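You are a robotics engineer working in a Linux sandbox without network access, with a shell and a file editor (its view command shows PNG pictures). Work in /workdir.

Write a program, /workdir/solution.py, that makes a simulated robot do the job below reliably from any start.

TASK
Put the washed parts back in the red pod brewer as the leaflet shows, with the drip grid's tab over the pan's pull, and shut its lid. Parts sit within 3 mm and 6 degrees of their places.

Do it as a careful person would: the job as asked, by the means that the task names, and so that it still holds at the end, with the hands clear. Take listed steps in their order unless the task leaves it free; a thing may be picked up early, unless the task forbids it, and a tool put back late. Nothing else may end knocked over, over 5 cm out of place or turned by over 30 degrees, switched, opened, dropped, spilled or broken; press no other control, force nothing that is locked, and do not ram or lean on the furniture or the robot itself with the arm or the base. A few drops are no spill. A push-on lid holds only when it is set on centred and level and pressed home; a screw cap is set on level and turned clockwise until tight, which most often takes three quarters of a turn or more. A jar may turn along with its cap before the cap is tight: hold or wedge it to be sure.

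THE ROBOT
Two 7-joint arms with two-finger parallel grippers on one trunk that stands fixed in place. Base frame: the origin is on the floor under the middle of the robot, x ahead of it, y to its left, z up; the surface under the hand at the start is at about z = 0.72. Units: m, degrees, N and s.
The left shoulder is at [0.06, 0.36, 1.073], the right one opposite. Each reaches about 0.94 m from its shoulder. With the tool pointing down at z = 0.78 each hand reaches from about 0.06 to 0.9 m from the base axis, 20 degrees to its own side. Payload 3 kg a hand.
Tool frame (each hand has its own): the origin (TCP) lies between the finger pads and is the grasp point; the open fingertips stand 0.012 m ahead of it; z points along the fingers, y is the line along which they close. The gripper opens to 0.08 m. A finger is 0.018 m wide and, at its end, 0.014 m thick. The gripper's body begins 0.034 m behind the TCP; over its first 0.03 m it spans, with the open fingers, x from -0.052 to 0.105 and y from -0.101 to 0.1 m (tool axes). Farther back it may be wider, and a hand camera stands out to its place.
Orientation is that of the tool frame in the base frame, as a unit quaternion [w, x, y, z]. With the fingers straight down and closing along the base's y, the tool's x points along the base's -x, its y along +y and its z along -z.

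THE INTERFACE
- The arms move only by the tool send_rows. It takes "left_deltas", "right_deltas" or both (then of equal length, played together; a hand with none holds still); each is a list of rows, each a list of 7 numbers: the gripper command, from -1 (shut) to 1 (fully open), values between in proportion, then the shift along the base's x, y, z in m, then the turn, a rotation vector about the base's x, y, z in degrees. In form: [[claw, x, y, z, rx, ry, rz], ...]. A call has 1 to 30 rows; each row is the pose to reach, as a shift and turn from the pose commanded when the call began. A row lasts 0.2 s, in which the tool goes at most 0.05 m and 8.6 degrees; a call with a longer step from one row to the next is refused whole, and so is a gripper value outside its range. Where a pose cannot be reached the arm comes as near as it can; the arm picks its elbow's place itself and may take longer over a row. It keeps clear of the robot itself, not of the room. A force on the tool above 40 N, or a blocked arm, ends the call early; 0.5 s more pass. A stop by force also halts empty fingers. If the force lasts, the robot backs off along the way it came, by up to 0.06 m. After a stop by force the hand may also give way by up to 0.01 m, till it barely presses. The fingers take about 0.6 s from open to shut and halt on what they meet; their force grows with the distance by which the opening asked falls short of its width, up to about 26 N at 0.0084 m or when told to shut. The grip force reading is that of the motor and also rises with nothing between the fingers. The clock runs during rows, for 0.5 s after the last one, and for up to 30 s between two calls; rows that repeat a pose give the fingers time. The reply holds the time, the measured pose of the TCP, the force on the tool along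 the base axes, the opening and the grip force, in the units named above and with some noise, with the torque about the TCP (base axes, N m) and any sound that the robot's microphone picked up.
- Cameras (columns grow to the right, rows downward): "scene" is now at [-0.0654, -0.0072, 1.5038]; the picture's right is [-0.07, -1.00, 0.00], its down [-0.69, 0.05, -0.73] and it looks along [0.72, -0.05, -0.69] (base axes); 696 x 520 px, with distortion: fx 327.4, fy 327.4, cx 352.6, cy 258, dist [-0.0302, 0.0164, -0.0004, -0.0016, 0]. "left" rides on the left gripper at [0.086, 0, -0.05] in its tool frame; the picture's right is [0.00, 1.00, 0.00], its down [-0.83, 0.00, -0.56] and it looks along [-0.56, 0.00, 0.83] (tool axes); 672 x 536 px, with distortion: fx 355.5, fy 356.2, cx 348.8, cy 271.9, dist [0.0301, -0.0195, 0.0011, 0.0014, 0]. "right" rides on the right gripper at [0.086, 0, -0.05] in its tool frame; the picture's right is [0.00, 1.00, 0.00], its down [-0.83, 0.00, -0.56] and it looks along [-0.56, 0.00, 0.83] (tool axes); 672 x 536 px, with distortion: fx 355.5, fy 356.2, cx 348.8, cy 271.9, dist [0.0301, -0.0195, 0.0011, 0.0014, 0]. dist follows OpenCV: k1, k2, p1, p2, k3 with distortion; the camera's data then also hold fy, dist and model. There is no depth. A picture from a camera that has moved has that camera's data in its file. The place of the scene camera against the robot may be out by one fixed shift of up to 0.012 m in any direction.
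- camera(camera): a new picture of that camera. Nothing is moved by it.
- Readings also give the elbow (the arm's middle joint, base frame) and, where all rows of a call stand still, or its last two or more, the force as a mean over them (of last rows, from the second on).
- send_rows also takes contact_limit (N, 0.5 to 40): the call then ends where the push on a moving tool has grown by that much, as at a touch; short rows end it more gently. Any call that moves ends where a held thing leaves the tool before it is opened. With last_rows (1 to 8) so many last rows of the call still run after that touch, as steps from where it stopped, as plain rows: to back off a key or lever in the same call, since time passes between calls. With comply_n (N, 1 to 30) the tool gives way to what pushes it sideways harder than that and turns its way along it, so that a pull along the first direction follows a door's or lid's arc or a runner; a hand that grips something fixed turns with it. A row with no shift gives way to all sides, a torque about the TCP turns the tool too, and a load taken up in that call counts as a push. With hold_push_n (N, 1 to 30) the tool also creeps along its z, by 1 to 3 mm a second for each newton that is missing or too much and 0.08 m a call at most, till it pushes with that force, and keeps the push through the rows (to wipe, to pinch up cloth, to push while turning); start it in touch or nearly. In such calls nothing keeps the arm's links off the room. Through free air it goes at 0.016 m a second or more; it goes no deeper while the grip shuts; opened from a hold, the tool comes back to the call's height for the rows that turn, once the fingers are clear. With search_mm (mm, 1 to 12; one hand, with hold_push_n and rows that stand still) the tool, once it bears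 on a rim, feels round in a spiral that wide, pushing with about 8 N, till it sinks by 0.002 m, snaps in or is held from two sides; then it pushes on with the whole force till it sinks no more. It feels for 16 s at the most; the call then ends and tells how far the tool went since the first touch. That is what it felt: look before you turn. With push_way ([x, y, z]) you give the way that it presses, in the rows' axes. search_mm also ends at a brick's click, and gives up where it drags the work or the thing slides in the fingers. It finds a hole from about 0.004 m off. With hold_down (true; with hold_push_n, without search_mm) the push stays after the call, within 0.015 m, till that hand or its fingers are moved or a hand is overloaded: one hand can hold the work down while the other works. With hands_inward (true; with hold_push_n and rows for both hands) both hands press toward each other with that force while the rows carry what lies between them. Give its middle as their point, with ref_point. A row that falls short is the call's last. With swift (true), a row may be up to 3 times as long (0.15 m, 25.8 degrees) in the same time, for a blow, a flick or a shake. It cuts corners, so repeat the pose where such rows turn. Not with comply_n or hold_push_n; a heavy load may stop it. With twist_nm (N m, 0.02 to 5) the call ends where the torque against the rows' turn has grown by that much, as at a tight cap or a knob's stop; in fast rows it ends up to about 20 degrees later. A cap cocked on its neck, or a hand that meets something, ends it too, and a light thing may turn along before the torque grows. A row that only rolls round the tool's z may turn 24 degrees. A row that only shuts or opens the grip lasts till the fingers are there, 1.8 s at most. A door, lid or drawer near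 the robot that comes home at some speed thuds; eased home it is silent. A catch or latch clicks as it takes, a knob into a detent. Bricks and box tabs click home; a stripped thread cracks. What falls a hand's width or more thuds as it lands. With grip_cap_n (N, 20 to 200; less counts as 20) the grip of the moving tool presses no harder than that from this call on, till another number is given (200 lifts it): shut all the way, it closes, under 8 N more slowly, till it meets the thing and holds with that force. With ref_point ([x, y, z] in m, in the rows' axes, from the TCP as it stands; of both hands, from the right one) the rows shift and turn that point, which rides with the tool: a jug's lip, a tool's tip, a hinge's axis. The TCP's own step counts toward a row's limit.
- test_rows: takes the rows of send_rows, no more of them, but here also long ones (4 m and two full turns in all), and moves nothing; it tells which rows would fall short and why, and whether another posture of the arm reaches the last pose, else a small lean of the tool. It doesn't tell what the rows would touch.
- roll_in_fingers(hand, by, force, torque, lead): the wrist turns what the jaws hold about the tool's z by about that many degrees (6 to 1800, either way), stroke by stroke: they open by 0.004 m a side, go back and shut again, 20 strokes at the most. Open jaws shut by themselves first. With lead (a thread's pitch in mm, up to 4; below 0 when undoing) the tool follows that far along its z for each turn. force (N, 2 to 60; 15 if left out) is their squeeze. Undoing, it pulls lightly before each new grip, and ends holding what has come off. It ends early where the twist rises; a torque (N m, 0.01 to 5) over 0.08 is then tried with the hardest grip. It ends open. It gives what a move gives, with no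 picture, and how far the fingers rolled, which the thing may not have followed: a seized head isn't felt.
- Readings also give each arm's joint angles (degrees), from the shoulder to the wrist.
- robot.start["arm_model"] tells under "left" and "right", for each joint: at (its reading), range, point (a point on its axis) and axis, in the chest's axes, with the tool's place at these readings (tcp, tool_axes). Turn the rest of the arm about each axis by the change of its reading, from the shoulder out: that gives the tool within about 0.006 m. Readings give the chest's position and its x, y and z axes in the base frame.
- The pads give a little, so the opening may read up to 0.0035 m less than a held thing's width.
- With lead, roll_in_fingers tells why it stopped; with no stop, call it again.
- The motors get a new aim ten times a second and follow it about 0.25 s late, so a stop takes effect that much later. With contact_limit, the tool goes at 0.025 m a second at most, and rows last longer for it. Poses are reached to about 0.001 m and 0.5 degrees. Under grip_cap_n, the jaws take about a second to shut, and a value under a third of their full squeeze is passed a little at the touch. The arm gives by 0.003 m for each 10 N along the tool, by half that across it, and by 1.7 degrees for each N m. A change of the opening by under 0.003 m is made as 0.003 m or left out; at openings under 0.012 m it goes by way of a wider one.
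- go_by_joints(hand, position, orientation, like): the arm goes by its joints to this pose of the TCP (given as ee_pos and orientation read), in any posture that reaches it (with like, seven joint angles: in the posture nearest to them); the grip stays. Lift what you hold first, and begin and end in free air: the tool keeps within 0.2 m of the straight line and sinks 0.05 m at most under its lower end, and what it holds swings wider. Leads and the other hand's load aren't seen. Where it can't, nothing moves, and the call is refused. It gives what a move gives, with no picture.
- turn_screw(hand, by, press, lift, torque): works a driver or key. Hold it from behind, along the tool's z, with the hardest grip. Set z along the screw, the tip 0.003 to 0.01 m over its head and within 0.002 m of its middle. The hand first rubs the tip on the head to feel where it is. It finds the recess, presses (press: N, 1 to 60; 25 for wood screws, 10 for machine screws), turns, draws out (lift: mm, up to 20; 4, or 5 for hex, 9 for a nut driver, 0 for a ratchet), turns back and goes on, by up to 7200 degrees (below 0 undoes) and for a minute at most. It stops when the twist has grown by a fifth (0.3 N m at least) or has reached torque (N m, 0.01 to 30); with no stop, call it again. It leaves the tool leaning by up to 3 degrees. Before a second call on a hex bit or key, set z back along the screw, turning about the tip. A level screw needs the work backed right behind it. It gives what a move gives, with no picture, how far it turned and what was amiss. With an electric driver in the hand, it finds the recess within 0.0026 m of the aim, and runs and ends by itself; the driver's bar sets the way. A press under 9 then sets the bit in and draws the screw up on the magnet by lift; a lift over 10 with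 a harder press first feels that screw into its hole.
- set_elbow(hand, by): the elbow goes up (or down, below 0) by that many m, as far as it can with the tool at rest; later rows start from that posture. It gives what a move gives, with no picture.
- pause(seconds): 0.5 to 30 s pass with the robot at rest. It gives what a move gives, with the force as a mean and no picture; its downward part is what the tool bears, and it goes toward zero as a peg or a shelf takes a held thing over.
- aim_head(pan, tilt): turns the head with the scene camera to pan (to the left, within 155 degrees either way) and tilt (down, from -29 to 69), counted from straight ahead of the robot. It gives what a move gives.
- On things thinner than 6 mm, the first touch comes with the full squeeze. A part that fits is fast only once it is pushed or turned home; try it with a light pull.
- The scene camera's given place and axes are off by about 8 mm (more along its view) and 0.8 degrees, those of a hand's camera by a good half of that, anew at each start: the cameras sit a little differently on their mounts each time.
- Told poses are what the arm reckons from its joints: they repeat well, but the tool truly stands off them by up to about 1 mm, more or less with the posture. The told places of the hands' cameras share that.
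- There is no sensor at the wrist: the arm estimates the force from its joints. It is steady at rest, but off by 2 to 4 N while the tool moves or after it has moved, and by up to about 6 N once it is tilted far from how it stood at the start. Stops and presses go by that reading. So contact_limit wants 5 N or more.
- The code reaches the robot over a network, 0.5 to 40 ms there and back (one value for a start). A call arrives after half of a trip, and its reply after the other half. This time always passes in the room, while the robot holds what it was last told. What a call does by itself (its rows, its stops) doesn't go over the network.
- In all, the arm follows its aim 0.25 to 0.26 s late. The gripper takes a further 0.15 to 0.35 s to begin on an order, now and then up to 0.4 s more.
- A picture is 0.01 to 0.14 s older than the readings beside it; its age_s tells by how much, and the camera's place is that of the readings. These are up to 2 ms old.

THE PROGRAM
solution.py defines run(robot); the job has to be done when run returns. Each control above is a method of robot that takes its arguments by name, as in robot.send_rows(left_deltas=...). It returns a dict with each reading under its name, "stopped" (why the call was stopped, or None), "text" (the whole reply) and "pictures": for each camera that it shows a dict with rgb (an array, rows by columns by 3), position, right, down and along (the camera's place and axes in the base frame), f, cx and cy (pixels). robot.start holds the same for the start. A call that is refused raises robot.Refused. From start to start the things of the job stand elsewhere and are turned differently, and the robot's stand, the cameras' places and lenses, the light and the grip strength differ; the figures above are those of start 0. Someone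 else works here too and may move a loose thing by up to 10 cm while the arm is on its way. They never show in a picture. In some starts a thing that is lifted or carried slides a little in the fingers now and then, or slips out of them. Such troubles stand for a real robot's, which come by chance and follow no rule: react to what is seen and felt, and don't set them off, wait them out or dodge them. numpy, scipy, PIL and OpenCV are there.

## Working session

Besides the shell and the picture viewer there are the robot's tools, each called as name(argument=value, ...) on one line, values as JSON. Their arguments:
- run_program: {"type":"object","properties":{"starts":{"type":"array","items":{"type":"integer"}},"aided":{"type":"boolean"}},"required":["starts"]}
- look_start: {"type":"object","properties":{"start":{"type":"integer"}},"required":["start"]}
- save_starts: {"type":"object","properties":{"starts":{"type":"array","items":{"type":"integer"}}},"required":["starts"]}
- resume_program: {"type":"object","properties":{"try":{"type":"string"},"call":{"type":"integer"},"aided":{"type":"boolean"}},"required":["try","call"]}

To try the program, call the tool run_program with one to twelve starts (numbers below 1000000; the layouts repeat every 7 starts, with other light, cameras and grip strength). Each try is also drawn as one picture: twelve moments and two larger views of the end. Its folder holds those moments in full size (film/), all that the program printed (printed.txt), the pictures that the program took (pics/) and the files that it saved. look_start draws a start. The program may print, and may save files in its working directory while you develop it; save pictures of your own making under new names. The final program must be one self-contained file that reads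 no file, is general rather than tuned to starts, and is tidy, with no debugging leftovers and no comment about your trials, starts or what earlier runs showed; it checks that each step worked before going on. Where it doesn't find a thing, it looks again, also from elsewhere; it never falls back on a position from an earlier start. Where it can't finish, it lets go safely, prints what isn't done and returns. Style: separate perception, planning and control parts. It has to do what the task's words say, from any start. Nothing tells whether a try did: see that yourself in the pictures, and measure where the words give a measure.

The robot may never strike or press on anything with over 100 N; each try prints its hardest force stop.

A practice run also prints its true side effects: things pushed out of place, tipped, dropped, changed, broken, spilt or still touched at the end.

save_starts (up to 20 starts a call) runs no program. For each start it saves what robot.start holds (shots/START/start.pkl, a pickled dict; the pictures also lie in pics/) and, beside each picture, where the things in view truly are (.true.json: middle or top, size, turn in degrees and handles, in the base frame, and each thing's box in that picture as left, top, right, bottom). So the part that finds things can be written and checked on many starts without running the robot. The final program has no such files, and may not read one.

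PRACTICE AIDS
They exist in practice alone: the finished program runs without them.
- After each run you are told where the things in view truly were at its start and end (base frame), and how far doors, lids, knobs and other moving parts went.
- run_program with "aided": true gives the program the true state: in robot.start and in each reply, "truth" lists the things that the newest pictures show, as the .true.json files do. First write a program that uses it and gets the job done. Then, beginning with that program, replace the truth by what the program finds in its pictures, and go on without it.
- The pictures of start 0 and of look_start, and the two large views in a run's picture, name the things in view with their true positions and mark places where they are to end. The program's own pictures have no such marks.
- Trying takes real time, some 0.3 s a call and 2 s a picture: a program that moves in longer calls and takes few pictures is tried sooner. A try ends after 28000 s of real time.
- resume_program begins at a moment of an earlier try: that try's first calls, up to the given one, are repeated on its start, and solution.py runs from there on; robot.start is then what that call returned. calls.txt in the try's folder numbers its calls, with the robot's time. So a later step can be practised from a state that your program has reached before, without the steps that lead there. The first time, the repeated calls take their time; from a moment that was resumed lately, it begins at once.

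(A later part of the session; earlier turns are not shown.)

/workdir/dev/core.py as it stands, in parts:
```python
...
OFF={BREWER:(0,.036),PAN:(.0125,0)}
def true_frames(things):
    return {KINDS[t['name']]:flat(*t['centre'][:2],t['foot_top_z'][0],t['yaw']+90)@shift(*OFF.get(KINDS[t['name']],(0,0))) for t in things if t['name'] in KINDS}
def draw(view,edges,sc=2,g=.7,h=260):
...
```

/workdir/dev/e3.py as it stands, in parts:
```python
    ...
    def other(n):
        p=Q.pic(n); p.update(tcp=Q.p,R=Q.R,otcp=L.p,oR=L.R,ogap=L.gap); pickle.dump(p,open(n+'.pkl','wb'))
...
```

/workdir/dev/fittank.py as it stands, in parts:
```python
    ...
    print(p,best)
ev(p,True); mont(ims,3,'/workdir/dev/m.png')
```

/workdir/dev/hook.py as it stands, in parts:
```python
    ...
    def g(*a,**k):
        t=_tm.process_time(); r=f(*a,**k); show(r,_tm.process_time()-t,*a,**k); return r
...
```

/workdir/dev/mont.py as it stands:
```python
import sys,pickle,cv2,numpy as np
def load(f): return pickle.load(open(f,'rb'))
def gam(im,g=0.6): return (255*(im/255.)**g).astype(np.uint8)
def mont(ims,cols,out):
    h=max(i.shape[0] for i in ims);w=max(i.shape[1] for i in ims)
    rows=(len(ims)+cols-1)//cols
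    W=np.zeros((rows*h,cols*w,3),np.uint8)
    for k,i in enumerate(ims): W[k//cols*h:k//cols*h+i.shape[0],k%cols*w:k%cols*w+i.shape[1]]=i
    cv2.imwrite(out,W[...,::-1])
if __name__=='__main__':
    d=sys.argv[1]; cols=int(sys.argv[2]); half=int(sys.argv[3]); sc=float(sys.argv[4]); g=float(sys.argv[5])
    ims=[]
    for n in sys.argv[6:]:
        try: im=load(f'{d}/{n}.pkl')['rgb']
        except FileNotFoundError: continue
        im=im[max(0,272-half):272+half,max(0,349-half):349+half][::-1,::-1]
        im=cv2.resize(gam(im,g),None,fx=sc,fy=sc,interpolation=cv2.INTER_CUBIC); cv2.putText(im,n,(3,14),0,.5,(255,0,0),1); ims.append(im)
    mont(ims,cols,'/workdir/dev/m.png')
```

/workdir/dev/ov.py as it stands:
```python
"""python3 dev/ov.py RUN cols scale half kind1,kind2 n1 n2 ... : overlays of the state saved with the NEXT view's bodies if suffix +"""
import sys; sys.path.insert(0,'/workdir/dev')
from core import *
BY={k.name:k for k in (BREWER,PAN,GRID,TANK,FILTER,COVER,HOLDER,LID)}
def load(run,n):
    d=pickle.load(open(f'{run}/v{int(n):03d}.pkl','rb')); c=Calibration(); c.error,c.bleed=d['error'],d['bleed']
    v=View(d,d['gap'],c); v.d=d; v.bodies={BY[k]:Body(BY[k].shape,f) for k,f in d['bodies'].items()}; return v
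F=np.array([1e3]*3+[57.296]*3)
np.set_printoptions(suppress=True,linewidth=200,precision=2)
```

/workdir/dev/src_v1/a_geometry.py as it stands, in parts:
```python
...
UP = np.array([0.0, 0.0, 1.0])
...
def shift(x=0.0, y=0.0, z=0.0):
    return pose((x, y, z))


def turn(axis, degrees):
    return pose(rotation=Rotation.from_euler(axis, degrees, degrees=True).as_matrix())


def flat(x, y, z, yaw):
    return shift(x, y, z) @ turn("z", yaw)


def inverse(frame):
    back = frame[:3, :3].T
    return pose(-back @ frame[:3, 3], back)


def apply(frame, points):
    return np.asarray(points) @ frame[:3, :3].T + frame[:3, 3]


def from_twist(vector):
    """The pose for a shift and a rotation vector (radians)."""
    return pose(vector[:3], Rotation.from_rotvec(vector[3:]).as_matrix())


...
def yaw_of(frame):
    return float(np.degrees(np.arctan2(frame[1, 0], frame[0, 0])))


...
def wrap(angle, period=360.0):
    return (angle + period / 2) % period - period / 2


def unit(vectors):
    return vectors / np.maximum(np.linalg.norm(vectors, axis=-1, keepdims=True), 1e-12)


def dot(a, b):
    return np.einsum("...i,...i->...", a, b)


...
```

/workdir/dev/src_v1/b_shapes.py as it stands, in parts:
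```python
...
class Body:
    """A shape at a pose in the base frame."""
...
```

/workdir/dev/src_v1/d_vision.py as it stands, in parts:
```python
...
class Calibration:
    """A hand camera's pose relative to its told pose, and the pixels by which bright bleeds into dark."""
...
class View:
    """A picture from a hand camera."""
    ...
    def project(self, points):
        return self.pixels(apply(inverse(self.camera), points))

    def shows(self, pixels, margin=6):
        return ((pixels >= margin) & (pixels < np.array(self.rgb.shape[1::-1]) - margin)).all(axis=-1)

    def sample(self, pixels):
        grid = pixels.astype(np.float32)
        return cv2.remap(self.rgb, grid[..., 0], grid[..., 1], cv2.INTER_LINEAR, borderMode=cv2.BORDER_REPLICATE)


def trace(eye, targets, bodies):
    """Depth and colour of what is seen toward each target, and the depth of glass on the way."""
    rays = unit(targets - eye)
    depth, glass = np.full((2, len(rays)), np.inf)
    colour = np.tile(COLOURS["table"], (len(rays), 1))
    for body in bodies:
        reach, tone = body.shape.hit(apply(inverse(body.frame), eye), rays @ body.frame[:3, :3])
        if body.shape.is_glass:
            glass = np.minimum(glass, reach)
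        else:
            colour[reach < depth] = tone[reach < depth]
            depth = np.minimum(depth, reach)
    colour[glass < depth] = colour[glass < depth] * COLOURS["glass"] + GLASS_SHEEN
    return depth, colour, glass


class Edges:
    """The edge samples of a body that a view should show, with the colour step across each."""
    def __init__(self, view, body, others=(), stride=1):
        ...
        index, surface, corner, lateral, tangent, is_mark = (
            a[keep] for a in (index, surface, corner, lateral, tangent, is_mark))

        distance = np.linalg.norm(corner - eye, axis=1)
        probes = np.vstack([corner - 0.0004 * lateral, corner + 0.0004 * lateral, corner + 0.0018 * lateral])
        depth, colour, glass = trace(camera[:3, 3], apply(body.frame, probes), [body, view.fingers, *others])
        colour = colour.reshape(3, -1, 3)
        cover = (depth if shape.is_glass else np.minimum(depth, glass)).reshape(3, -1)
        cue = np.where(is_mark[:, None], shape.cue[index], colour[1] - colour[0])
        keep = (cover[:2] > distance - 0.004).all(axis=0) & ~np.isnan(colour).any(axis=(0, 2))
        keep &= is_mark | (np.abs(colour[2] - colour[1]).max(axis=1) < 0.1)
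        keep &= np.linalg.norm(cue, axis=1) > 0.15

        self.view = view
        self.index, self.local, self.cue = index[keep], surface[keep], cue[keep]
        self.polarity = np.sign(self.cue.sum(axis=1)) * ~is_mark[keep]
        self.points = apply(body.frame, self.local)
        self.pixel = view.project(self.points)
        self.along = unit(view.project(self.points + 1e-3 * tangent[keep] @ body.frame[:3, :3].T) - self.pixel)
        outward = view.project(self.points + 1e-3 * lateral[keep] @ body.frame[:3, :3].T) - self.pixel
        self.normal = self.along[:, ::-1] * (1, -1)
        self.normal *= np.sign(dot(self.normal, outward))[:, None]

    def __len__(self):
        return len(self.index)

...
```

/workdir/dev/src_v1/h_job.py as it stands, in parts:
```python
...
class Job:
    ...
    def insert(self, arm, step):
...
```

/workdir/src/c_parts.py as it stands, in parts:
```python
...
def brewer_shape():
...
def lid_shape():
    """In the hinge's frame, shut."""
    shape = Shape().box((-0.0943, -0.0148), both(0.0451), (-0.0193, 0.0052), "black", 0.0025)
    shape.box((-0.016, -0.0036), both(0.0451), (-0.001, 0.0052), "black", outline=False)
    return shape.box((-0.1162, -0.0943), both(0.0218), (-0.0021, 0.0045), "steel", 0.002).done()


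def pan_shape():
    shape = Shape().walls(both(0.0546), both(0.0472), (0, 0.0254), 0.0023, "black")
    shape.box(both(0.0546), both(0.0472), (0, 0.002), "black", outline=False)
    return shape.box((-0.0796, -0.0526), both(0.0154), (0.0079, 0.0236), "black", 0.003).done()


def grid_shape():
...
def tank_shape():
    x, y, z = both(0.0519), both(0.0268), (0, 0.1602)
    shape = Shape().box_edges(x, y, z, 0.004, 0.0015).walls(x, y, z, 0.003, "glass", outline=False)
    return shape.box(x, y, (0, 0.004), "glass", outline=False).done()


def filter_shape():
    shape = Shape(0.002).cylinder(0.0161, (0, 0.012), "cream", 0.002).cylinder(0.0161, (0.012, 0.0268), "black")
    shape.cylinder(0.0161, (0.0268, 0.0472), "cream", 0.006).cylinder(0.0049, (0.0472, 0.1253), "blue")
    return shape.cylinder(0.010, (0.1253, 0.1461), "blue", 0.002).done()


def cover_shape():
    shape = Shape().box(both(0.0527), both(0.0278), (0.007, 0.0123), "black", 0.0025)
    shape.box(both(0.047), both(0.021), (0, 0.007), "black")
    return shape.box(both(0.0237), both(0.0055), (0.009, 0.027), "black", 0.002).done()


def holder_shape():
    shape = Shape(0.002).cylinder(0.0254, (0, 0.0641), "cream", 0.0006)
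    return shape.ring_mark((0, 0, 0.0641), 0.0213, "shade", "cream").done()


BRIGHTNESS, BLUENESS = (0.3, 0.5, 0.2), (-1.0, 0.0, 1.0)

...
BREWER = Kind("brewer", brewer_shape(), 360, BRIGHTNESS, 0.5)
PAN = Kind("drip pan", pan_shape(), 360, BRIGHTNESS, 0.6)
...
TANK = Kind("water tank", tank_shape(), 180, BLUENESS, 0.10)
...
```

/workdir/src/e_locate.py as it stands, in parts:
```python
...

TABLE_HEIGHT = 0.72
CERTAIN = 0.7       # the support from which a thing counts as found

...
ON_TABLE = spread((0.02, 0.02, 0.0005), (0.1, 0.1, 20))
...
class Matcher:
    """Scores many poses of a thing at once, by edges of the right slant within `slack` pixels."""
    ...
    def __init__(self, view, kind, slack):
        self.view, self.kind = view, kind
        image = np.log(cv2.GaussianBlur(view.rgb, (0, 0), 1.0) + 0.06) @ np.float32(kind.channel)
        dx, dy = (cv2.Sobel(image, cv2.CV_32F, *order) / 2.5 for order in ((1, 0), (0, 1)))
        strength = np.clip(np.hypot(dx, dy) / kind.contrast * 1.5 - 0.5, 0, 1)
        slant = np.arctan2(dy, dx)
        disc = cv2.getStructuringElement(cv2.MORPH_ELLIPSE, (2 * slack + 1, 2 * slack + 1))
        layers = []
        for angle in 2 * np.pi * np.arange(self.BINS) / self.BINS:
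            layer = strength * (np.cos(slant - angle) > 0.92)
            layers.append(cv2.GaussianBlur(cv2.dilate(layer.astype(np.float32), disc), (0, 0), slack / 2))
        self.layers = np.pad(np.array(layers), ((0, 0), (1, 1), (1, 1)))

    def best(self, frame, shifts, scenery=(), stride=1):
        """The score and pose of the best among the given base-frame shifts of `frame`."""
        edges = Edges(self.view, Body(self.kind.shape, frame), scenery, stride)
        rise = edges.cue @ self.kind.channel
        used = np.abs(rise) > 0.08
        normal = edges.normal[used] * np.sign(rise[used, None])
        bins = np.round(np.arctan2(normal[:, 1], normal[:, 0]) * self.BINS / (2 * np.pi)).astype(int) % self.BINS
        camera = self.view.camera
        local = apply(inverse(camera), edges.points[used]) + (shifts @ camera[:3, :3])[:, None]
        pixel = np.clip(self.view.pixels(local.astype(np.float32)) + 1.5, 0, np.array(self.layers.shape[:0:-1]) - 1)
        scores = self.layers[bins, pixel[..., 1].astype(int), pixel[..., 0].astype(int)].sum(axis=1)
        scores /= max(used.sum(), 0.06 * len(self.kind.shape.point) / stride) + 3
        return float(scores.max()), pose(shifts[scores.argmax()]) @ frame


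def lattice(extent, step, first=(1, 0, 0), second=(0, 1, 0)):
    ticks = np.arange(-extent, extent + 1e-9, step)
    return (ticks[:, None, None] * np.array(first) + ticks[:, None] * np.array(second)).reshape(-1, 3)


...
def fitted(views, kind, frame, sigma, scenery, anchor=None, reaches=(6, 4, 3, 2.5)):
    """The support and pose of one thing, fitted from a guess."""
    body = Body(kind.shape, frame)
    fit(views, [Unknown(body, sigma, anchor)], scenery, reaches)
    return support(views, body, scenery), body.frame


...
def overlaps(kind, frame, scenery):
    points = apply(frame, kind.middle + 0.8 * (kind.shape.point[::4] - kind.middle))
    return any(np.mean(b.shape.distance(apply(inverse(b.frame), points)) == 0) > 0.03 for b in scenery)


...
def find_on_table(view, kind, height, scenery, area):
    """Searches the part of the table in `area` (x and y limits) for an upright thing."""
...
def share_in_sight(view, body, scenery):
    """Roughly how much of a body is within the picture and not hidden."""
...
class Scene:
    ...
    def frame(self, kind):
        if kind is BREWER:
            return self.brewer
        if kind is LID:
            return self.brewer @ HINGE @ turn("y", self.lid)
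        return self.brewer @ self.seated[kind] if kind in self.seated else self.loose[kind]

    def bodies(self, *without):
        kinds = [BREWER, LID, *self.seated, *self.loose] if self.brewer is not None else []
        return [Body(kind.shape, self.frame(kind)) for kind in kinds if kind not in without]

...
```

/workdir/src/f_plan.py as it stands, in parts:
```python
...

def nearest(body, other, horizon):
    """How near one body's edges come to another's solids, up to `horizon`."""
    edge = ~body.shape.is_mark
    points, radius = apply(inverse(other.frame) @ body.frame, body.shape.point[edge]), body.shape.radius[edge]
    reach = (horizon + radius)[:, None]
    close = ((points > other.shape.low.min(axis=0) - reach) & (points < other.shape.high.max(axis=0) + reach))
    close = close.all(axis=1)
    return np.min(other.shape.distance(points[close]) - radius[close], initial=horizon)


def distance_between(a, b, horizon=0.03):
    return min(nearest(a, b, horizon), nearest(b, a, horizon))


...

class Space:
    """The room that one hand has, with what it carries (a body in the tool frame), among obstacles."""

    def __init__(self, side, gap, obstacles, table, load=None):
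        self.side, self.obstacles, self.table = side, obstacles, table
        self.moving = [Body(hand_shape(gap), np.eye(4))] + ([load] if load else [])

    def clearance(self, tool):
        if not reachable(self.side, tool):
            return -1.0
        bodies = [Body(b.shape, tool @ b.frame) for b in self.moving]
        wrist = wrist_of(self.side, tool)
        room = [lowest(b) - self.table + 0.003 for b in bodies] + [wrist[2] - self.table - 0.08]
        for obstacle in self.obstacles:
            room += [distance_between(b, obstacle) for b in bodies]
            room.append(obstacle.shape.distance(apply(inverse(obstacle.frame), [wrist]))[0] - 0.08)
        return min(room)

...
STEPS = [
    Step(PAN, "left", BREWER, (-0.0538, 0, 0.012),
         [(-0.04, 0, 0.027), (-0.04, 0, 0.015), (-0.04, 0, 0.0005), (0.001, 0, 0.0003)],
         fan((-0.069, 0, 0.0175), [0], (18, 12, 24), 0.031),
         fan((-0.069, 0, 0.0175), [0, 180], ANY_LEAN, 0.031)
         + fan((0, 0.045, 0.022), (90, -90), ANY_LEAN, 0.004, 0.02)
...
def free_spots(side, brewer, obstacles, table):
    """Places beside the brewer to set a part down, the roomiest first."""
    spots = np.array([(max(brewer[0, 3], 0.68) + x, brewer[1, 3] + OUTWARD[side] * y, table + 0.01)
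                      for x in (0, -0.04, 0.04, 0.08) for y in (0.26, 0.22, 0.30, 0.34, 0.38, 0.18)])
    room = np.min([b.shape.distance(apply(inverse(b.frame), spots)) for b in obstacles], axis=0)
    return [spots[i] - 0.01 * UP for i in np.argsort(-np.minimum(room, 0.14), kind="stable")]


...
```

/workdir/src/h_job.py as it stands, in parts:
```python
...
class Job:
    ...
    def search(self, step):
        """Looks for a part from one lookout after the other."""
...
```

run_program(starts=[1], aided=true)

```text
start 1: the program crashed; ended at 109 s after 55 calls; force stops 0; side effects: pb pan is still touched; picture: runs/010_start1/film.png
truly, at the start (base frame, m): red pod brewer middle [0.728, -0.026, 0.833], turned -96.0 degrees; pod holder middle [0.601, 0.131, 0.752], turned -106.0 degrees; slim water tank middle [0.862, -0.385, 0.8], turned -93.0 degrees; water filter middle [0.625, -0.242, 0.793], turned -53.0 degrees; tank cover middle [0.739, -0.252, 0.733], turned 19.0 degrees; black drip pan middle [0.672, 0.265, 0.733], turned -47.0 degrees; drip grid middle [0.841, 0.191, 0.73], turned -114.0 degrees; red pod brewer lid middle [0.762, 0.007, 0.992], turned to 105.0 degrees (shut 0.0, open 105.0)
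truly, at the end (base frame, m): red pod brewer middle [0.728, -0.026, 0.833], turned -96.0 degrees; pod holder middle [0.601, 0.131, 0.752], turned -106.0 degrees; slim water tank middle [0.862, -0.385, 0.8], turned -93.0 degrees; water filter middle [0.625, -0.242, 0.793], turned -53.0 degrees; tank cover middle [0.739, -0.252, 0.733], turned 19.0 degrees; black drip pan middle [0.718, 0.387, 0.733], turned -87.0 degrees; drip grid middle [0.841, 0.191, 0.73], turned -114.0 degrees; pod brewer leaflet middle [1.095, 0.316, 0.853], turned -94.0 degrees
truly, parts that move: red pod brewer lid turns from 0 (shut) to 105 (open) degrees: 105 at the start, 105 to 105 on the way, 105 at the end
378.7  19.5  -0.1   0.2   6.5]

PLAN drip pan at (0.7323,0.3899,0.7199) yaw 0.0 tilt 0: ('left', 'w 0.031 heading 0 lean 18 stop', None) 0.0s
[v15 t=96] follow drip pan True 0.99 [ 0.4 -0.9 -0.  -0.7]
[v16 t=98] follow drip pan True 0.93 [ 0.2 -0.2  0.3 -0. ]
gap 0.032 0.031
[v17 t=105] held 0.63 0.63 brewer 0.0 hold [-0.8  0.4 -0.2 -0.1 -0.   0. ] at [-39.6 377.   20.4   0.1   0.2   5.4]
TROUBLE drip pan the drip pan has turned too far in the fingers
<<stop 109.0 stopped in row 5 (left hand): the held thing left the tool; the commanded pose is now the measured one at [0.662, 0.39, 0.759] >>
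Traceback (most recent call last):
  File "solution.py", line 1305, in run
    self.attempt(step)
    ~~~~~~~~~~~~^^^^^^
  File "solution.py", line 1283, in attempt
    self.put_in(arm, step)
    ~~~~~~~~~~~^^^^^^^^^^^
  File "solution.py", line 1223, in put_in
    self.check_hold(arm, step)
    ~~~~~~~~~~~~~~~^^^^^^^^^^^
  File "solution.py", line 1220, in check_hold
    raise Trouble(f"the {step.kind.name} has turned too far in the fingers")
<run_path>.Trouble: the drip pan has turned too far in the fingers

During handling of the above exception, another exception occurred:

Traceback (most recent call last):
  File "solution.py", line 1322, in run
    Job(robot).run()
    ~~~~~~~~~~~~~~^^
  File "solution.py", line 1308, in run
    self.recover(step, trouble)
    ~~~~~~~~~~~~^^^^^^^^^^^^^^^
  File "solution.py", line 1295, in recover
    self.set_down(arm, flat(*free_spots(arm.side, self.scene.brewer, self.scene.bodies(), self.scene.table)[0], 0))
    ~~~~~~~~~~~~~^^^^^^^^^^^^^^^^^^^^^^^^^^^^^^^^^^^^^^^^^^^^^^^^^^^^^^^^^^^^^^^^^^^^^^^^^^^^^^^^^^^^^^^^^^^^^^^^^^
  File "solution.py", line 1194, in set_down
    self.travel(arm, shift(z=0.02) @ frame @ inverse(self.load.hold))
    ~~~~~~~~~~~^^^^^^^^^^^^^^^^^^^^^^^^^^^^^^^^^^^^^^^^^^^^^^^^^^^^^^
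  File "solution.py", line 1083, in travel
    arm.move(waypoint, 0.7 if self.load else 1.0)
    ~~~~~~~~^^^^^^^^^^^^^^^^^^^^^^^^^^^^^^^^^^^^^
  File "solution.py", line 1024, in move
    stopped = self._send(between(self.side, self.tool, target, [*shares, 1]))
  File "solution.py", line 1002, in _send
    raise Dropped("the part slipped out of the fingers")
<run_path>.Dropped: the part slipped out of the fingers
```

```bash
cd /workdir && d=$(ls -d runs/* | tail -1); echo $d; cat $d/printed.txt | cut -c1-220
```

```text
runs/010_start1
[v1 t=8] find brewer 0.45 (0.7304,0.0088,0.7195) yaw -5.6 tilt 0 1.9s
brewer 0.45454545454545453
[v2 t=15] [v3 t=18] [v4 t=22] [v5 t=25] calib [0.84, 0.87, 0.87, 0.95, 0.98] [-2.28  0.52 -7.58 -0.26 -0.02 -0.06] 0.27
find water tank 0.00 (0.9560,0.1880,0.7199) yaw 69.0 tilt 0 2.2s
find water filter 0.97 (0.6248,-0.2424,0.7199) yaw 0.1 tilt 0 0.5s
find tank cover 1.00 (0.7387,-0.2521,0.7199) yaw -71.3 tilt 0 1.6s
[v6 t=37] [v7 t=42] [v8 t=46] [v9 t=50] [v10 t=52] calib [0.94, 0.97, 0.89, 0.94, 0.98] [-2.22 -0.04  1.58 -0.28  0.11  0.06] 0.24
find drip pan 0.97 (0.6808,0.2736,0.7199) yaw 43.0 tilt 0 4.1s
find drip grid 0.97 (0.8411,0.1914,0.7201) yaw -23.9 tilt 0 6.3s
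find pod holder 1.00 (0.6019,0.1311,0.7197) yaw -0.2 tilt 0 0.5s

PLAN drip pan at (0.6808,0.2736,0.7199) yaw 43.0 tilt 0: ('left', 'w 0.031 heading 43 lean 18 stop', None) 0.0s
[v11 t=70] follow drip pan True 0.95 [ 0.4 -0.3 -0.1 -0. ]
[v12 t=73] follow drip pan True 0.91 [-0.1 -0.   0.5 -0. ]
gap 0.032 0.031
[v13 t=80] held 0.68 0.68 brewer 0.0 hold [-1.   0.2 -0.3 -0.4  0.1 -0.4] at [-79.  257.4  20.9  -0.1   0.1  49.3]
TROUBLE drip pan the drip pan has turned too far in the fingers
[v14 t=86] held 0.63 0.63 brewer 0.0 hold [-0.9  0.1 -0.4 -0.4  0.1 -0.5] at [-40.2 378.7  19.5  -0.1   0.2   6.5]

PLAN drip pan at (0.7323,0.3899,0.7199) yaw 0.0 tilt 0: ('left', 'w 0.031 heading 0 lean 18 stop', None) 0.0s
[v15 t=96] follow drip pan True 0.99 [ 0.4 -0.9 -0.  -0.7]
[v16 t=98] follow drip pan True 0.93 [ 0.2 -0.2  0.3 -0. ]
gap 0.032 0.031
[v17 t=105] held 0.63 0.63 brewer 0.0 hold [-0.8  0.4 -0.2 -0.1 -0.   0. ] at [-39.6 377.   20.4   0.1   0.2   5.4]
TROUBLE drip pan the drip pan has turned too far in the fingers
<<stop 109.0 stopped in row 5 (left hand): the held thing left the tool; the commanded pose is now the measured one at [0.662, 0.39, 0.759] >>
Traceback (most recent call last):
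  File "solution.py", line 1305, in run
    self.attempt(step)
    ~~~~~~~~~~~~^^^^^^
  File "solution.py", line 1283, in attempt
    self.put_in(arm, step)
    ~~~~~~~~~~~^^^^^^^^^^^
  File "solution.py", line 1223, in put_in
    self.check_hold(arm, step)
    ~~~~~~~~~~~~~~~^^^^^^^^^^^
  File "solution.py", line 1220, in check_hold
    raise Trouble(f"the {step.kind.name} has turned too far in the fingers")
<run_path>.Trouble: the drip pan has turned too far in the fingers

During handling of the above exception, another exception occurred:

Traceback (most recent call last):
  File "solution.py", line 1322, in run
    Job(robot).run()
    ~~~~~~~~~~~~~~^^
  File "solution.py", line 1308, in run
    self.recover(step, trouble)
    ~~~~~~~~~~~~^^^^^^^^^^^^^^^
  File "solution.py", line 1295, in recover
    self.set_down(arm, flat(*free_spots(arm.side, self.scene.brewer, self.scene.bodies(), self.scene.table)[0], 0))
    ~~~~~~~~~~~~~^^^^^^^^^^^^^^^^^^^^^^^^^^^^^^^^^^^^^^^^^^^^^^^^^^^^^^^^^^^^^^^^^^^^^^^^^^^^^^^^^^^^^^^^^^^^^^^^^^
  File "solution.py", line 1194, in set_down
    self.travel(arm, shift(z=0.02) @ frame @ inverse(self.load.hold))
    ~~~~~~~~~~~^^^^^^^^^^^^^^^^^^^^^^^^^^^^^^^^^^^^^^^^^^^^^^^^^^^^^^
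  File "solution.py", line 1083, in travel
    arm.move(waypoint, 0.7 if self.load else 1.0)
    ~~~~~~~~^^^^^^^^^^^^^^^^^^^^^^^^^^^^^^^^^^^^^
  File "solution.py", line 1024, in move
    stopped = self._send(between(self.side, self.tool, target, [*shares, 1]))
  File "solution.py", line 1002, in _send
    raise Dropped("the part slipped out of the fingers")
<run_path>.Dropped: the part slipped out of the fingers
```

```bash
cd /workdir && python3 - <<'E'
import sys; sys.path.insert(0,'/workdir/dev')
from ov import *
run='/workdir/runs/010_start1'
v=load(run,13); st=STEPS[0]; br=v.bodies[BREWER]
for k,b in v.bodies.items():
    if k is not PAN: print(k.name,[[round(1e3*Space('left',.032,[b],.72).clearance(br.frame@shift(*o)@st.place@g.tool),1) for o in st.way] for g in st.grips])
v=load(run,1); v.calibration=load(run,14).calibration; c=Calibration(); c.error=from_twist(np.array([-2.28,.52,-7.58,-.26,-.02,-.06])/F); v.calibration=c
fr=flat(.8618,-.385,.72,-3.2)
print(share_in_sight(v,Body(TANK.shape,fr),[]), fitted([v],TANK,fr,ON_TABLE,[])[0], Matcher(v,TANK,4).best(fr,lattice(.008,.008))[0])
img=np.log(cv2.GaussianBlur(v.rgb,(0,0),1)+.06)@np.float32(BLUENESS); img-=np.median(img)
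e=Edges(v,Body(TANK.shape,fr)).search(3)
mont([draw(v,[e],1,.8,0),np.repeat(np.clip(128+img*400,0,255).astype(np.uint8)[::-1,::-1,None],3,2)],2,'/workdir/dev/m.png')
E
```

```text
brewer [[np.float64(30.0), np.float64(30.0), np.float64(18.8), np.float64(10.4)], [np.float64(30.0), np.float64(30.0), np.float64(19.3), np.float64(9.8)], [np.float64(30.0), np.float64(30.0), np.float64(18.3), np.float64(11.2)]]
lid [[np.float64(30.0), np.float64(30.0), np.float64(18.8), np.float64(18.5)], [np.float64(30.0), np.float64(30.0), np.float64(19.3), np.float64(19.1)], [np.float64(30.0), np.float64(30.0), np.float64(18.3), np.float64(18.1)]]
water filter [[np.float64(30.0), np.float64(30.0), np.float64(18.8), np.float64(18.5)], [np.float64(30.0), np.float64(30.0), np.float64(19.3), np.float64(19.1)], [np.float64(30.0), np.float64(30.0), np.float64(18.3), np.float64(18.1)]]
tank cover [[np.float64(30.0), np.float64(30.0), np.float64(18.8), np.float64(18.5)], [np.float64(30.0), np.float64(30.0), np.float64(19.3), np.float64(19.1)], [np.float64(30.0), np.float64(30.0), np.float64(18.3), np.float64(18.1)]]
drip grid [[np.float64(30.0), np.float64(30.0), np.float64(18.8), np.float64(18.5)], [np.float64(30.0), np.float64(30.0), np.float64(19.3), np.float64(19.1)], [np.float64(30.0), np.float64(30.0), np.float64(18.3), np.float64(18.1)]]
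pod holder [[np.float64(9.7), np.float64(-1.3), np.float64(-12.0), np.float64(-20.8)], [np.float64(7.5), np.float64(-3.9), np.float64(-15.6), np.float64(-20.8)], [np.float64(11.9), np.float64(1.4), np.float64(-8.2), np.float64(-20.8)]]
0.8571428571428571 0.9537037037037037 0.6123380064964294
```

View /workdir/dev/m.png

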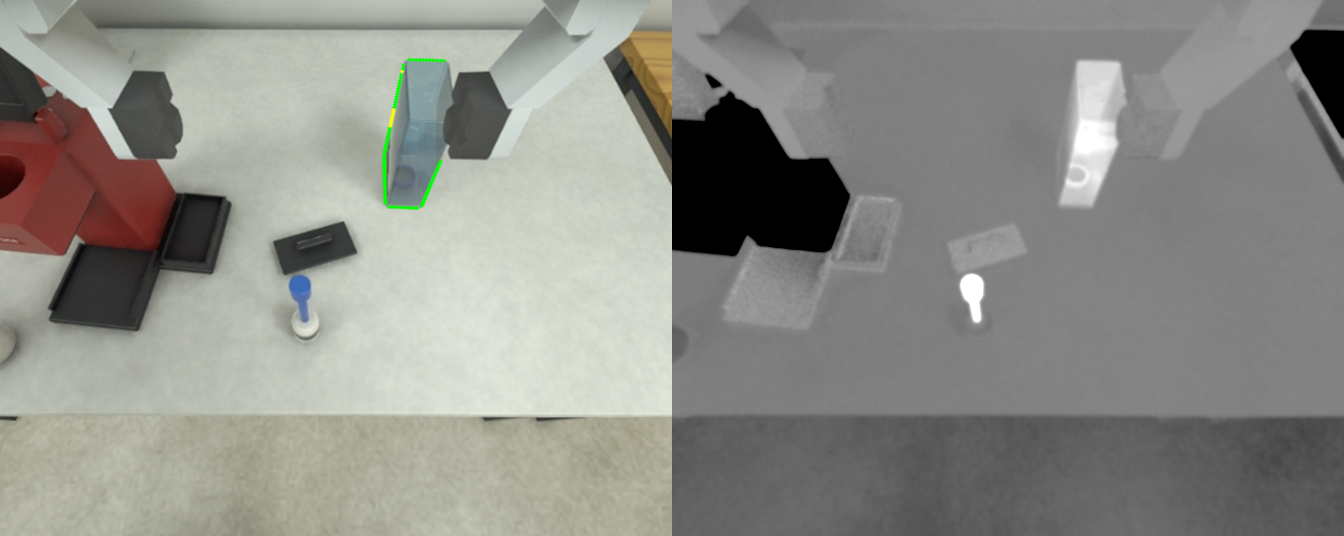

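```bash
cd /workdir && cat > src/b_shapes.py <<'E'
# ======================================================================================
# Perception: models of the things
# ======================================================================================

COLOURS = {
    "table": (0.76, 0.76, 0.73), "black": (0.16, 0.16, 0.16), "red": (0.50, 0.13, 0.12),
    "blue": (0.14, 0.24, 0.56), "steel": (0.55, 0.56, 0.55), "cream": (0.72, 0.71, 0.65),
    "shade": (0.35, 0.35, 0.33), "glass": (0.30, 0.47, 0.54), "robot": (np.nan,) * 3,
}
GLASS_SHEEN = 0.22


class Shape:
    """Boxes and upright cylinders, with sample points along the edges that can be seen.

    An outline sample lies on the axis of a rounded edge between two faces and counts where the
    edge is a silhouette. A mark is a border between two colours on a surface.
    """

    def __init__(self, spacing=0.004):
        self.spacing = spacing
        self.solids = []
        self._parts = []

    def _add(self, point, tangent, first, second, radius=0.0, side=0.0, mark=None):
        colours = [COLOURS[name] for name in mark] if mark else [0, 0]
        columns = [np.broadcast_to(v, point.shape) for v in (point, tangent, first, second, *colours)]
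        self._parts.append(np.column_stack(columns + [np.full((len(point), 2), (radius, side))]))

    def _along(self, start, end):
        start, end = np.asarray(start, float), np.asarray(end, float)
        count = max(1, round(np.linalg.norm(end - start) / self.spacing))
        steps = (np.arange(count) + 0.5) / count
        return start + steps[:, None] * (end - start), unit(end - start)

    def _around(self, radius):
        count = round(2 * np.pi * radius / self.spacing)
        angles = 2 * np.pi * np.arange(count) / count
        radial = np.column_stack([np.cos(angles), np.sin(angles), 0 * angles])
        return radial, np.cross(UP, radial)

    def box_edges(self, x, y, z, bevel, top_bevel=None):
        corners, axes = np.sort([x, y, z]).T, np.eye(3)
        for axis, i, j in itertools.product(range(3), (0, 1), (0, 1)):
            a, b = (axis + 1) % 3, (axis + 2) % 3
            first, second = (2 * i - 1) * axes[a], (2 * j - 1) * axes[b]
            radius = top_bevel if top_bevel is not None and (first + second)[2] > 0 else bevel
            ends = corners + [[bevel], [-bevel]] * axes[axis]
            ends[:, a], ends[:, b] = corners[i, a], corners[j, b]
            self._add(*self._along(*(ends - radius * (first + second))), first, second, radius)
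        return self

    def box(self, x, y, z, colour, bevel=0.0, outline=True):
        self.solids.append((False, *np.sort([x, y, z]).T, colour))
        return self.box_edges(x, y, z, bevel) if outline else self

    def walls(self, x, y, z, thickness, colour, outline=True):
        for sign, wall_x, wall_y in zip((1, -1), x, y):
            self.box((wall_x, wall_x + sign * thickness), y, z, colour, outline=outline)
            self.box(x, (wall_y, wall_y + sign * thickness), z, colour, outline=outline)
        return self

    def cylinder(self, radius, z, colour, bevel=0.0):
        self.solids.append((True, np.array([-radius, -radius, z[0]]), np.array([radius, radius, z[1]]), colour))
        radial, tangent = self._around(radius)
        for sign, height in zip((-1, 1), z):
            centre = (radius - bevel) * radial + (height - sign * bevel) * UP
            self._add(centre, tangent, radial, sign * UP, bevel)
            self._add(*self._along((z[0] + bevel) * UP, (z[1] - bevel) * UP), 0, 0, radius, sign)
        return self

    def line_mark(self, start, end, across, before, beyond):
        """On a top face: the colour changes from `before` to `beyond` in the direction `across`."""
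        self._add(*self._along(start, end), across, UP, mark=(before, beyond))
        return self

    def ring_mark(self, centre, radius, inside, outside):
        radial, tangent = self._around(radius)
        self._add(centre + radius * radial, tangent, radial, UP, mark=(inside, outside))
        return self

    def done(self):
        table = np.vstack(self._parts) if self._parts else np.zeros((0, 20))
        self.point, self.tangent, self.first, self.second, self.inner, self.outer = np.split(table[:, :18], 6, axis=1)
        self.radius, self.side = table[:, 18], table[:, 19]
        self.is_mark = self.inner.any(axis=1)
        self.is_round, self.low, self.high = (np.array([s[i] for s in self.solids]) for i in range(3))
        self.colours = np.array([COLOURS[s[3]] for s in self.solids])
        self.is_glass = self.solids[0][3] == "glass"
        self.bounds = np.array([self.low.min(axis=0), self.high.max(axis=0)])
        inside = np.abs(self.point[:, 2] - self.bounds[:, 2].mean()) + self.radius < np.ptp(self.bounds[:, 2]) / 2
        hull = ~self.is_mark & ((self.side == 0) | ((self.side > 0) & inside))
        self.balls = self.point[hull], self.radius[hull]
        return self

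    def hit(self, eye, rays):
        """Distance along each ray to the first solid that it meets, and that solid's colour."""
        with np.errstate(divide="ignore", invalid="ignore"):
            ends = (np.stack([self.low, self.high]) - eye)[:, None] / rays[None, :, None]
        near, far = ends.min(axis=0).max(axis=2), ends.max(axis=0).min(axis=2)
        if self.is_round.any():
            a, b = dot(rays[:, :2], rays[:, :2])[:, None] + 1e-12, (rays[:, :2] @ eye[:2])[:, None]
            root = b * b - a * (eye[:2] @ eye[:2] - self.high[:, 0] ** 2)
            half = np.sqrt(np.maximum(root, 0))
            near = np.where(self.is_round, np.maximum(near, (-b - half) / a), near)
            far = np.where(self.is_round, np.minimum(far, (-b + half) / a), far)
        near = np.where((near < far) & (near > 0), near, np.inf)
        return near.min(axis=1), self.colours[near.argmin(axis=1)]

    def distance(self, points):
        """Distance from each point to the nearest solid."""
        beyond = np.abs(points[:, None] - (self.low + self.high) / 2) - (self.high - self.low) / 2
        beyond = np.maximum(beyond, 0)
        across = np.hypot(beyond[..., 0], beyond[..., 1])
        radial = np.maximum(np.hypot(points[:, 0], points[:, 1])[:, None] - self.high[:, 0], 0)
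        return np.hypot(np.where(self.is_round, radial, across), beyond[..., 2]).min(axis=1)


def both(half):
    return -half, half


class Body:
    """A shape at a pose in the base frame."""

    def __init__(self, shape, frame):
        self.shape, self.frame = shape, frame

    def distance(self, points):
        return self.shape.distance(apply(inverse(self.frame), points))

    def lowest(self):
        points, radius = self.shape.balls
        return float(np.min(apply(self.frame, points)[:, 2] - radius))


E
python3 - <<'E'
p='src/c_parts.py'; s=open(p).read()
s=s[:s.index('BRIGHTNESS, BLUENESS')]+'''def tones(colours, table=COLOURS["table"]):
    """How much brighter and how much bluer than the table colours are, as logarithms."""
    relative = np.log(colours + 0.06) - np.log(np.float32(table) + 0.06)
    return relative @ np.float32((0.3, 0.5, 0.2)), relative[..., 2] - relative[..., 0]


# Shades in which one kind of thing stands out; a step of 1 is a clear edge.

def by_darkness(bright, blue):
    return np.clip(bright, -1.4, 0) / 0.5


def by_blackness(bright, blue):
    return np.clip(bright - 2 * np.minimum(blue + 0.2, 0), -1.3, -0.3) / 0.5


def by_greyness(bright, blue):
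    return np.clip(bright, -1.0, 0.4) / 0.14


def by_tint(bright, blue):
    return np.clip(blue, 0.02, 0.25) / 0.07


def by_blueness(bright, blue):
    return np.clip(blue, 0.2, 1.0) / 0.4 + np.clip(bright, -1.0, -0.3) / -0.6


class Kind:
    """A kind of thing. It looks the same after a turn of `period` degrees (0: after any turn)."""

    def __init__(self, name, shape, period, shade):
        self.name, self.shape, self.period, self.shade = name, shape, period, shade
        self.middle = shape.bounds.mean(axis=0)


BREWER = Kind("brewer", brewer_shape(), 360, by_darkness)
LID = Kind("lid", lid_shape(), 360, by_blackness)
PAN = Kind("drip pan", pan_shape(), 360, by_blackness)
GRID = Kind("drip grid", grid_shape(), 360, by_greyness)
TANK = Kind("water tank", tank_shape(), 180, by_tint)
FILTER = Kind("water filter", filter_shape(), 0, by_blueness)
COVER = Kind("tank cover", cover_shape(), 180, by_blackness)
HOLDER = Kind("pod holder", holder_shape(), 0, by_greyness)

HINGE = shift(0.017, 0, 0.219)
LID_OPEN = 105.0
TABLE_HEIGHT = 0.72
TABLE_AREA = ((0.52, 1.0), (-0.6, 0.52))


'''
open(p,'w').write(s)

p='src/d_vision.py'; s=open(p).read()
s=s.replace('''        cue = np.where(is_mark[:, None], shape.cue[index], colour[1] - colour[0])
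''','''        inner, outer = np.where(is_mark[:, None], [shape.inner[index], shape.outer[index]], colour[:2])
''')
s=s.replace("keep &= np.linalg.norm(cue, axis=1) > 0.15","keep &= np.linalg.norm(outer - inner, axis=1) > 0.15")
s=s.replace('''        self.index, self.local, self.cue = index[keep], surface[keep], cue[keep]
''','''        self.inner, self.outer, self.cue = inner[keep], outer[keep], (outer - inner)[keep]
''')
s=s.replace("self.points = apply(body.frame, self.local)","self.points = apply(body.frame, surface[keep])")
s=s.replace("return len(self.index)","return len(self.points)")
s=s.replace('''

def trace(eye''','''
    def table_colour(self):
        points = [(x, y, TABLE_HEIGHT) for x in np.arange(*TABLE_AREA[0], 0.01) for y in np.arange(*TABLE_AREA[1], 0.01)]
        pixels = self.project(np.array(points))
        pixels = pixels[self.shows(pixels)]
        colours = self.sample(pixels[None])[0] if len(pixels) > 20 else self.rgb[::16, ::16].reshape(-1, 3)
        low, high = np.percentile(colours.min(axis=1), (55, 90))
        return np.median(colours[(colours.min(axis=1) >= low) & (colours.min(axis=1) <= high)], axis=0)


def trace(eye''')
open(p,'w').write(s)

p='src/e_locate.py'; s=open(p).read()
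s=s.replace("TABLE_HEIGHT = 0.72\n","")
s=s.replace('''        image = np.log(cv2.GaussianBlur(view.rgb, (0, 0), 1.0) + 0.06) @ np.float32(kind.channel)
''','''        image = cv2.GaussianBlur(kind.shade(*tones(cv2.GaussianBlur(view.rgb, (0, 0), 0.7), view.table_colour())), (0, 0), 0.8)
''')
s=s.replace("np.hypot(dx, dy) / kind.contrast * 1.5 - 0.5","np.hypot(dx, dy) * 1.5 - 0.5")
s=s.replace('''        rise = edges.cue @ self.kind.channel
        used = np.abs(rise) > 0.08
''','''        rise = self.kind.shade(*tones(edges.outer)) - self.kind.shade(*tones(edges.inner))
        used = np.abs(rise) > 0.7
''')
s=s.replace("np.mean(b.shape.distance(apply(inverse(b.frame), points)) == 0)","np.mean(b.distance(points) == 0)")
open(p,'w').write(s)

p='src/f_plan.py'; s=open(p).read()
a=s.index('def nearest('); b=s.index('class Space:')
s=s[:a]+'''def nearest(body, other, horizon):
    """How near one body's edges come to another's solids, up to `horizon`."""
    points, radius = apply(inverse(other.frame) @ body.frame, body.shape.balls[0]), body.shape.balls[1]
    reach = (horizon + radius)[:, None]
    close = ((points > other.shape.bounds[0] - reach) & (points < other.shape.bounds[1] + reach)).all(axis=1)
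    return np.min(other.shape.distance(points[close]) - radius[close], initial=horizon)


def distance_between(a, b, horizon=0.03):
    return min(nearest(a, b, horizon), nearest(b, a, horizon))


'''+s[b:]
s=s.replace("lowest(b) - self.table","b.lowest() - self.table")
s=s.replace("obstacle.shape.distance(apply(inverse(obstacle.frame), [wrist]))[0]","obstacle.distance([wrist])[0]")
s=s.replace("b.shape.distance(apply(inverse(b.frame), spots))","b.distance(spots)")
open(p,'w').write(s)
E
sed -i 's/^def true_frames/F=np.array([1e3]*3+[57.296]*3)\ndef true_frames/' dev/core.py
cat > dev/t_detect.py <<'E'
"""detection on start pictures (uncalibrated) and lookout views"""
import sys; sys.path.insert(0,'/workdir/dev')
from ov import *
for s in map(int,sys.argv[1:]):
    st=pickle.load(open(f'/workdir/shots/{s}/start.pkl','rb'))
    for side,kinds in (('left',(PAN,GRID,HOLDER)),('right',(TANK,FILTER,COVER))):
        T=true_frames(json.load(open(f'/workdir/shots/{s}/pics/000_{side}.true.json')))
        TS=true_frames(json.load(open(f'/workdir/shots/{s}/pics/000_scene.true.json'))); TS.update(T)
        v=View(st['pictures'][side],.08,Calibration())
        if BREWER not in TS: continue
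        br=Body(BREWER.shape,TS[BREWER]); sc=[br,Body(LID.shape,br.frame@HINGE@turn('y',105))]
        out=[]
        for k in kinds:
            if k not in TS: continue
            t=time.time(); q,f=find_on_table(v,k,.72,sc,TABLE_AREA)
            d=np.linalg.norm((f-TS[k])[:2,3])*1e3 if f is not None else -1
            a=wrap(yaw_of(f)-yaw_of(TS[k]),k.period or 1) if f is not None else 0
            out.append(f'{k.name[-6:]} vis {share_in_sight(v,Body(k.shape,TS[k]),sc):.1f} q {q:.2f} d {d:.0f} a {a:.0f} {time.time()-t:.0f}s'+(' **' if d>15 or abs(a)>6 else ''))
        print(s,side,' | '.join(out),flush=True)
E
(python3 dev/t_detect.py 0 1 2 3 4 5 6 > dev/o1.txt 2>&1 & python3 dev/t_detect.py 7 8 9 10 11 12 13 > dev/o2.txt 2>&1; wait); cat dev/o1.txt dev/o2.txt
```

```text
Traceback (most recent call last):
  File "/workdir/dev/t_detect.py", line 7, in <module>
    T=true_frames(json.load(open(f'/workdir/shots/{s}/pics/000_{side}.true.json')))
  File "/workdir/dev/core.py", line 9, in true_frames
    return {KINDS[t['name']]:flat(*t['centre'][:2],t['foot_top_z'][0],t['yaw']+90)@shift(*OFF.get(KINDS[t['name']],(0,0))) for t in things if t['name'] in KINDS}
                                                                                                                                              ~^^^^^^^^
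TypeError: string indices must be integers, not 'str'
Traceback (most recent call last):
  File "/workdir/dev/t_detect.py", line 7, in <module>
    T=true_frames(json.load(open(f'/workdir/shots/{s}/pics/000_{side}.true.json')))
  File "/workdir/dev/core.py", line 9, in true_frames
    return {KINDS[t['name']]:flat(*t['centre'][:2],t['foot_top_z'][0],t['yaw']+90)@shift(*OFF.get(KINDS[t['name']],(0,0))) for t in things if t['name'] in KINDS}
                                                                                                                                              ~^^^^^^^^
TypeError: string indices must be integers, not 'str'
```

```bash
cd /workdir && python3 -c "
import json;print(json.load(open('shots/0/pics/000_left.true.json')).keys())"; sed -i 's/^def true_frames(things):/def true_frames(things):\n    things=things["things"] if isinstance(things,dict) else things/' dev/core.py
export OMP_NUM_THREADS=1; (python3 dev/t_detect.py 0 1 2 3 4 5 6 > dev/o1.txt 2>&1 & python3 dev/t_detect.py 7 8 9 10 11 12 13 > dev/o2.txt 2>&1; wait); cat dev/o1.txt dev/o2.txt
```

```text
dict_keys(['time_s', 'things'])
0 left ip pan vis 1.0 q 1.00 d 4 a -1 4s | p grid vis 1.0 q 0.96 d 4 a -1 7s | holder vis 1.0 q 1.00 d 4 a 0 0s
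0 right r tank vis 1.0 q 0.72 d 4 a 0 2s | filter vis 1.0 q 0.92 d 1 a -0 1s |  cover vis 1.0 q 1.00 d 1 a -1 2s
1 left ip pan vis 1.0 q 0.94 d 4 a 0 5s | p grid vis 1.0 q 0.98 d 4 a 0 7s | holder vis 1.0 q 1.00 d 2 a 0 0s
1 right r tank vis 0.9 q 0.77 d 8 a -2 3s | filter vis 1.0 q 0.83 d 3 a 0 1s |  cover vis 1.0 q 0.90 d 5 a -0 2s
2 left ip pan vis 1.0 q 0.94 d 2 a -0 4s | p grid vis 1.0 q 0.94 d 1 a -0 6s | holder vis 1.0 q 1.00 d 5 a 0 0s
2 right r tank vis 1.0 q 0.78 d 2 a 2 3s | filter vis 1.0 q 0.92 d 2 a -0 1s |  cover vis 1.0 q 0.91 d 1 a 1 2s
3 left ip pan vis 1.0 q 0.99 d 3 a -0 5s | p grid vis 1.0 q 0.54 d 1 a 4 8s | holder vis 1.0 q 1.00 d 1 a 0 0s
3 right r tank vis 1.0 q 0.71 d 1 a -3 2s | filter vis 1.0 q 0.87 d 3 a 0 0s |  cover vis 1.0 q 1.00 d 4 a 0 2s
4 left ip pan vis 1.0 q 0.75 d 6 a -0 4s | p grid vis 1.0 q 0.96 d 5 a -1 8s | holder vis 1.0 q 1.00 d 6 a 0 0s
4 right r tank vis 0.7 q 0.81 d 5 a 0 3s | filter vis 1.0 q 0.93 d 9 a -0 1s |  cover vis 1.0 q 1.00 d 15 a 1 2s
5 left ip pan vis 1.0 q 0.66 d 4 a 0 4s | p grid vis 1.0 q 0.99 d 2 a 0 6s | holder vis 1.0 q 1.00 d 4 a 0 0s
5 right r tank vis 1.0 q 0.84 d 9 a -0 2s | filter vis 1.0 q 0.97 d 8 a -0 0s |  cover vis 1.0 q 1.00 d 8 a -0 1s
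6 left ip pan vis 1.0 q 0.99 d 3 a -1 4s | p grid vis 1.0 q 0.93 d 3 a -0 6s | holder vis 1.0 q 1.00 d 3 a -0 0s
6 right r tank vis 1.0 q 0.75 d 5 a 0 2s | filter vis 1.0 q 0.72 d 5 a 0 0s |  cover vis 1.0 q 0.73 d 4 a 1 2s
7 left ip pan vis 1.0 q 0.66 d 8 a -0 5s | p grid vis 1.0 q 0.89 d 10 a -1 7s | holder vis 1.0 q 1.00 d 10 a 0 0s
7 right r tank vis 1.0 q 0.92 d 2 a -1 2s | filter vis 1.0 q 1.00 d 2 a 0 0s |  cover vis 1.0 q 1.00 d 1 a -0 2s
8 left ip pan vis 1.0 q 0.96 d 5 a 0 5s | p grid vis 1.0 q 0.97 d 6 a 0 7s | holder vis 1.0 q 1.00 d 3 a 0 0s
8 right r tank vis 1.0 q 1.00 d 3 a -0 2s | filter vis 1.0 q 1.00 d 2 a 0 1s |  cover vis 1.0 q 1.00 d 2 a -0 2s
9 left ip pan vis 1.0 q 0.78 d 5 a -0 5s | p grid vis 0.9 q 0.50 d 10 a -5 7s | holder vis 1.0 q 1.00 d 4 a 0 1s
9 right r tank vis 0.9 q 0.95 d 4 a 1 3s | filter vis 1.0 q 0.97 d 1 a -0 1s |  cover vis 1.0 q 0.99 d 2 a 0 2s
10 left ip pan vis 1.0 q 1.00 d 3 a -0 5s | p grid vis 1.0 q 0.55 d 2 a 2 8s | holder vis 1.0 q 1.00 d 1 a -0 0s
10 right r tank vis 1.0 q 0.84 d 6 a -1 2s | filter vis 1.0 q 0.91 d 5 a -0 0s |  cover vis 1.0 q 1.00 d 8 a 0 1s
11 left ip pan vis 1.0 q 0.69 d 344 a -174 4s ** | p grid vis 1.0 q 0.88 d 8 a -1 8s | holder vis 1.0 q 0.97 d 5 a -0 1s
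11 right r tank vis 0.9 q 0.96 d 2 a -1 3s | filter vis 1.0 q 1.00 d 5 a -0 1s |  cover vis 1.0 q 1.00 d 4 a 1 2s
12 left ip pan vis 1.0 q 0.91 d 2 a 0 5s | p grid vis 1.0 q 0.98 d 3 a 0 7s | holder vis 1.0 q 1.00 d 2 a 0 0s
12 right r tank vis 1.0 q 0.88 d 8 a 0 2s | filter vis 1.0 q 0.79 d 6 a 0 0s |  cover vis 1.0 q 0.91 d 8 a 0 1s
13 left ip pan vis 1.0 q 1.00 d 3 a -0 4s | p grid vis 1.0 q 0.98 d 2 a -0 6s | holder vis 1.0 q 1.00 d 3 a -0 0s
13 right r tank vis 0.9 q 0.78 d 0 a -0 3s | filter vis 1.0 q 0.72 d 3 a 0 0s |  cover vis 1.0 q 0.88 d 615 a -41 2s **
```

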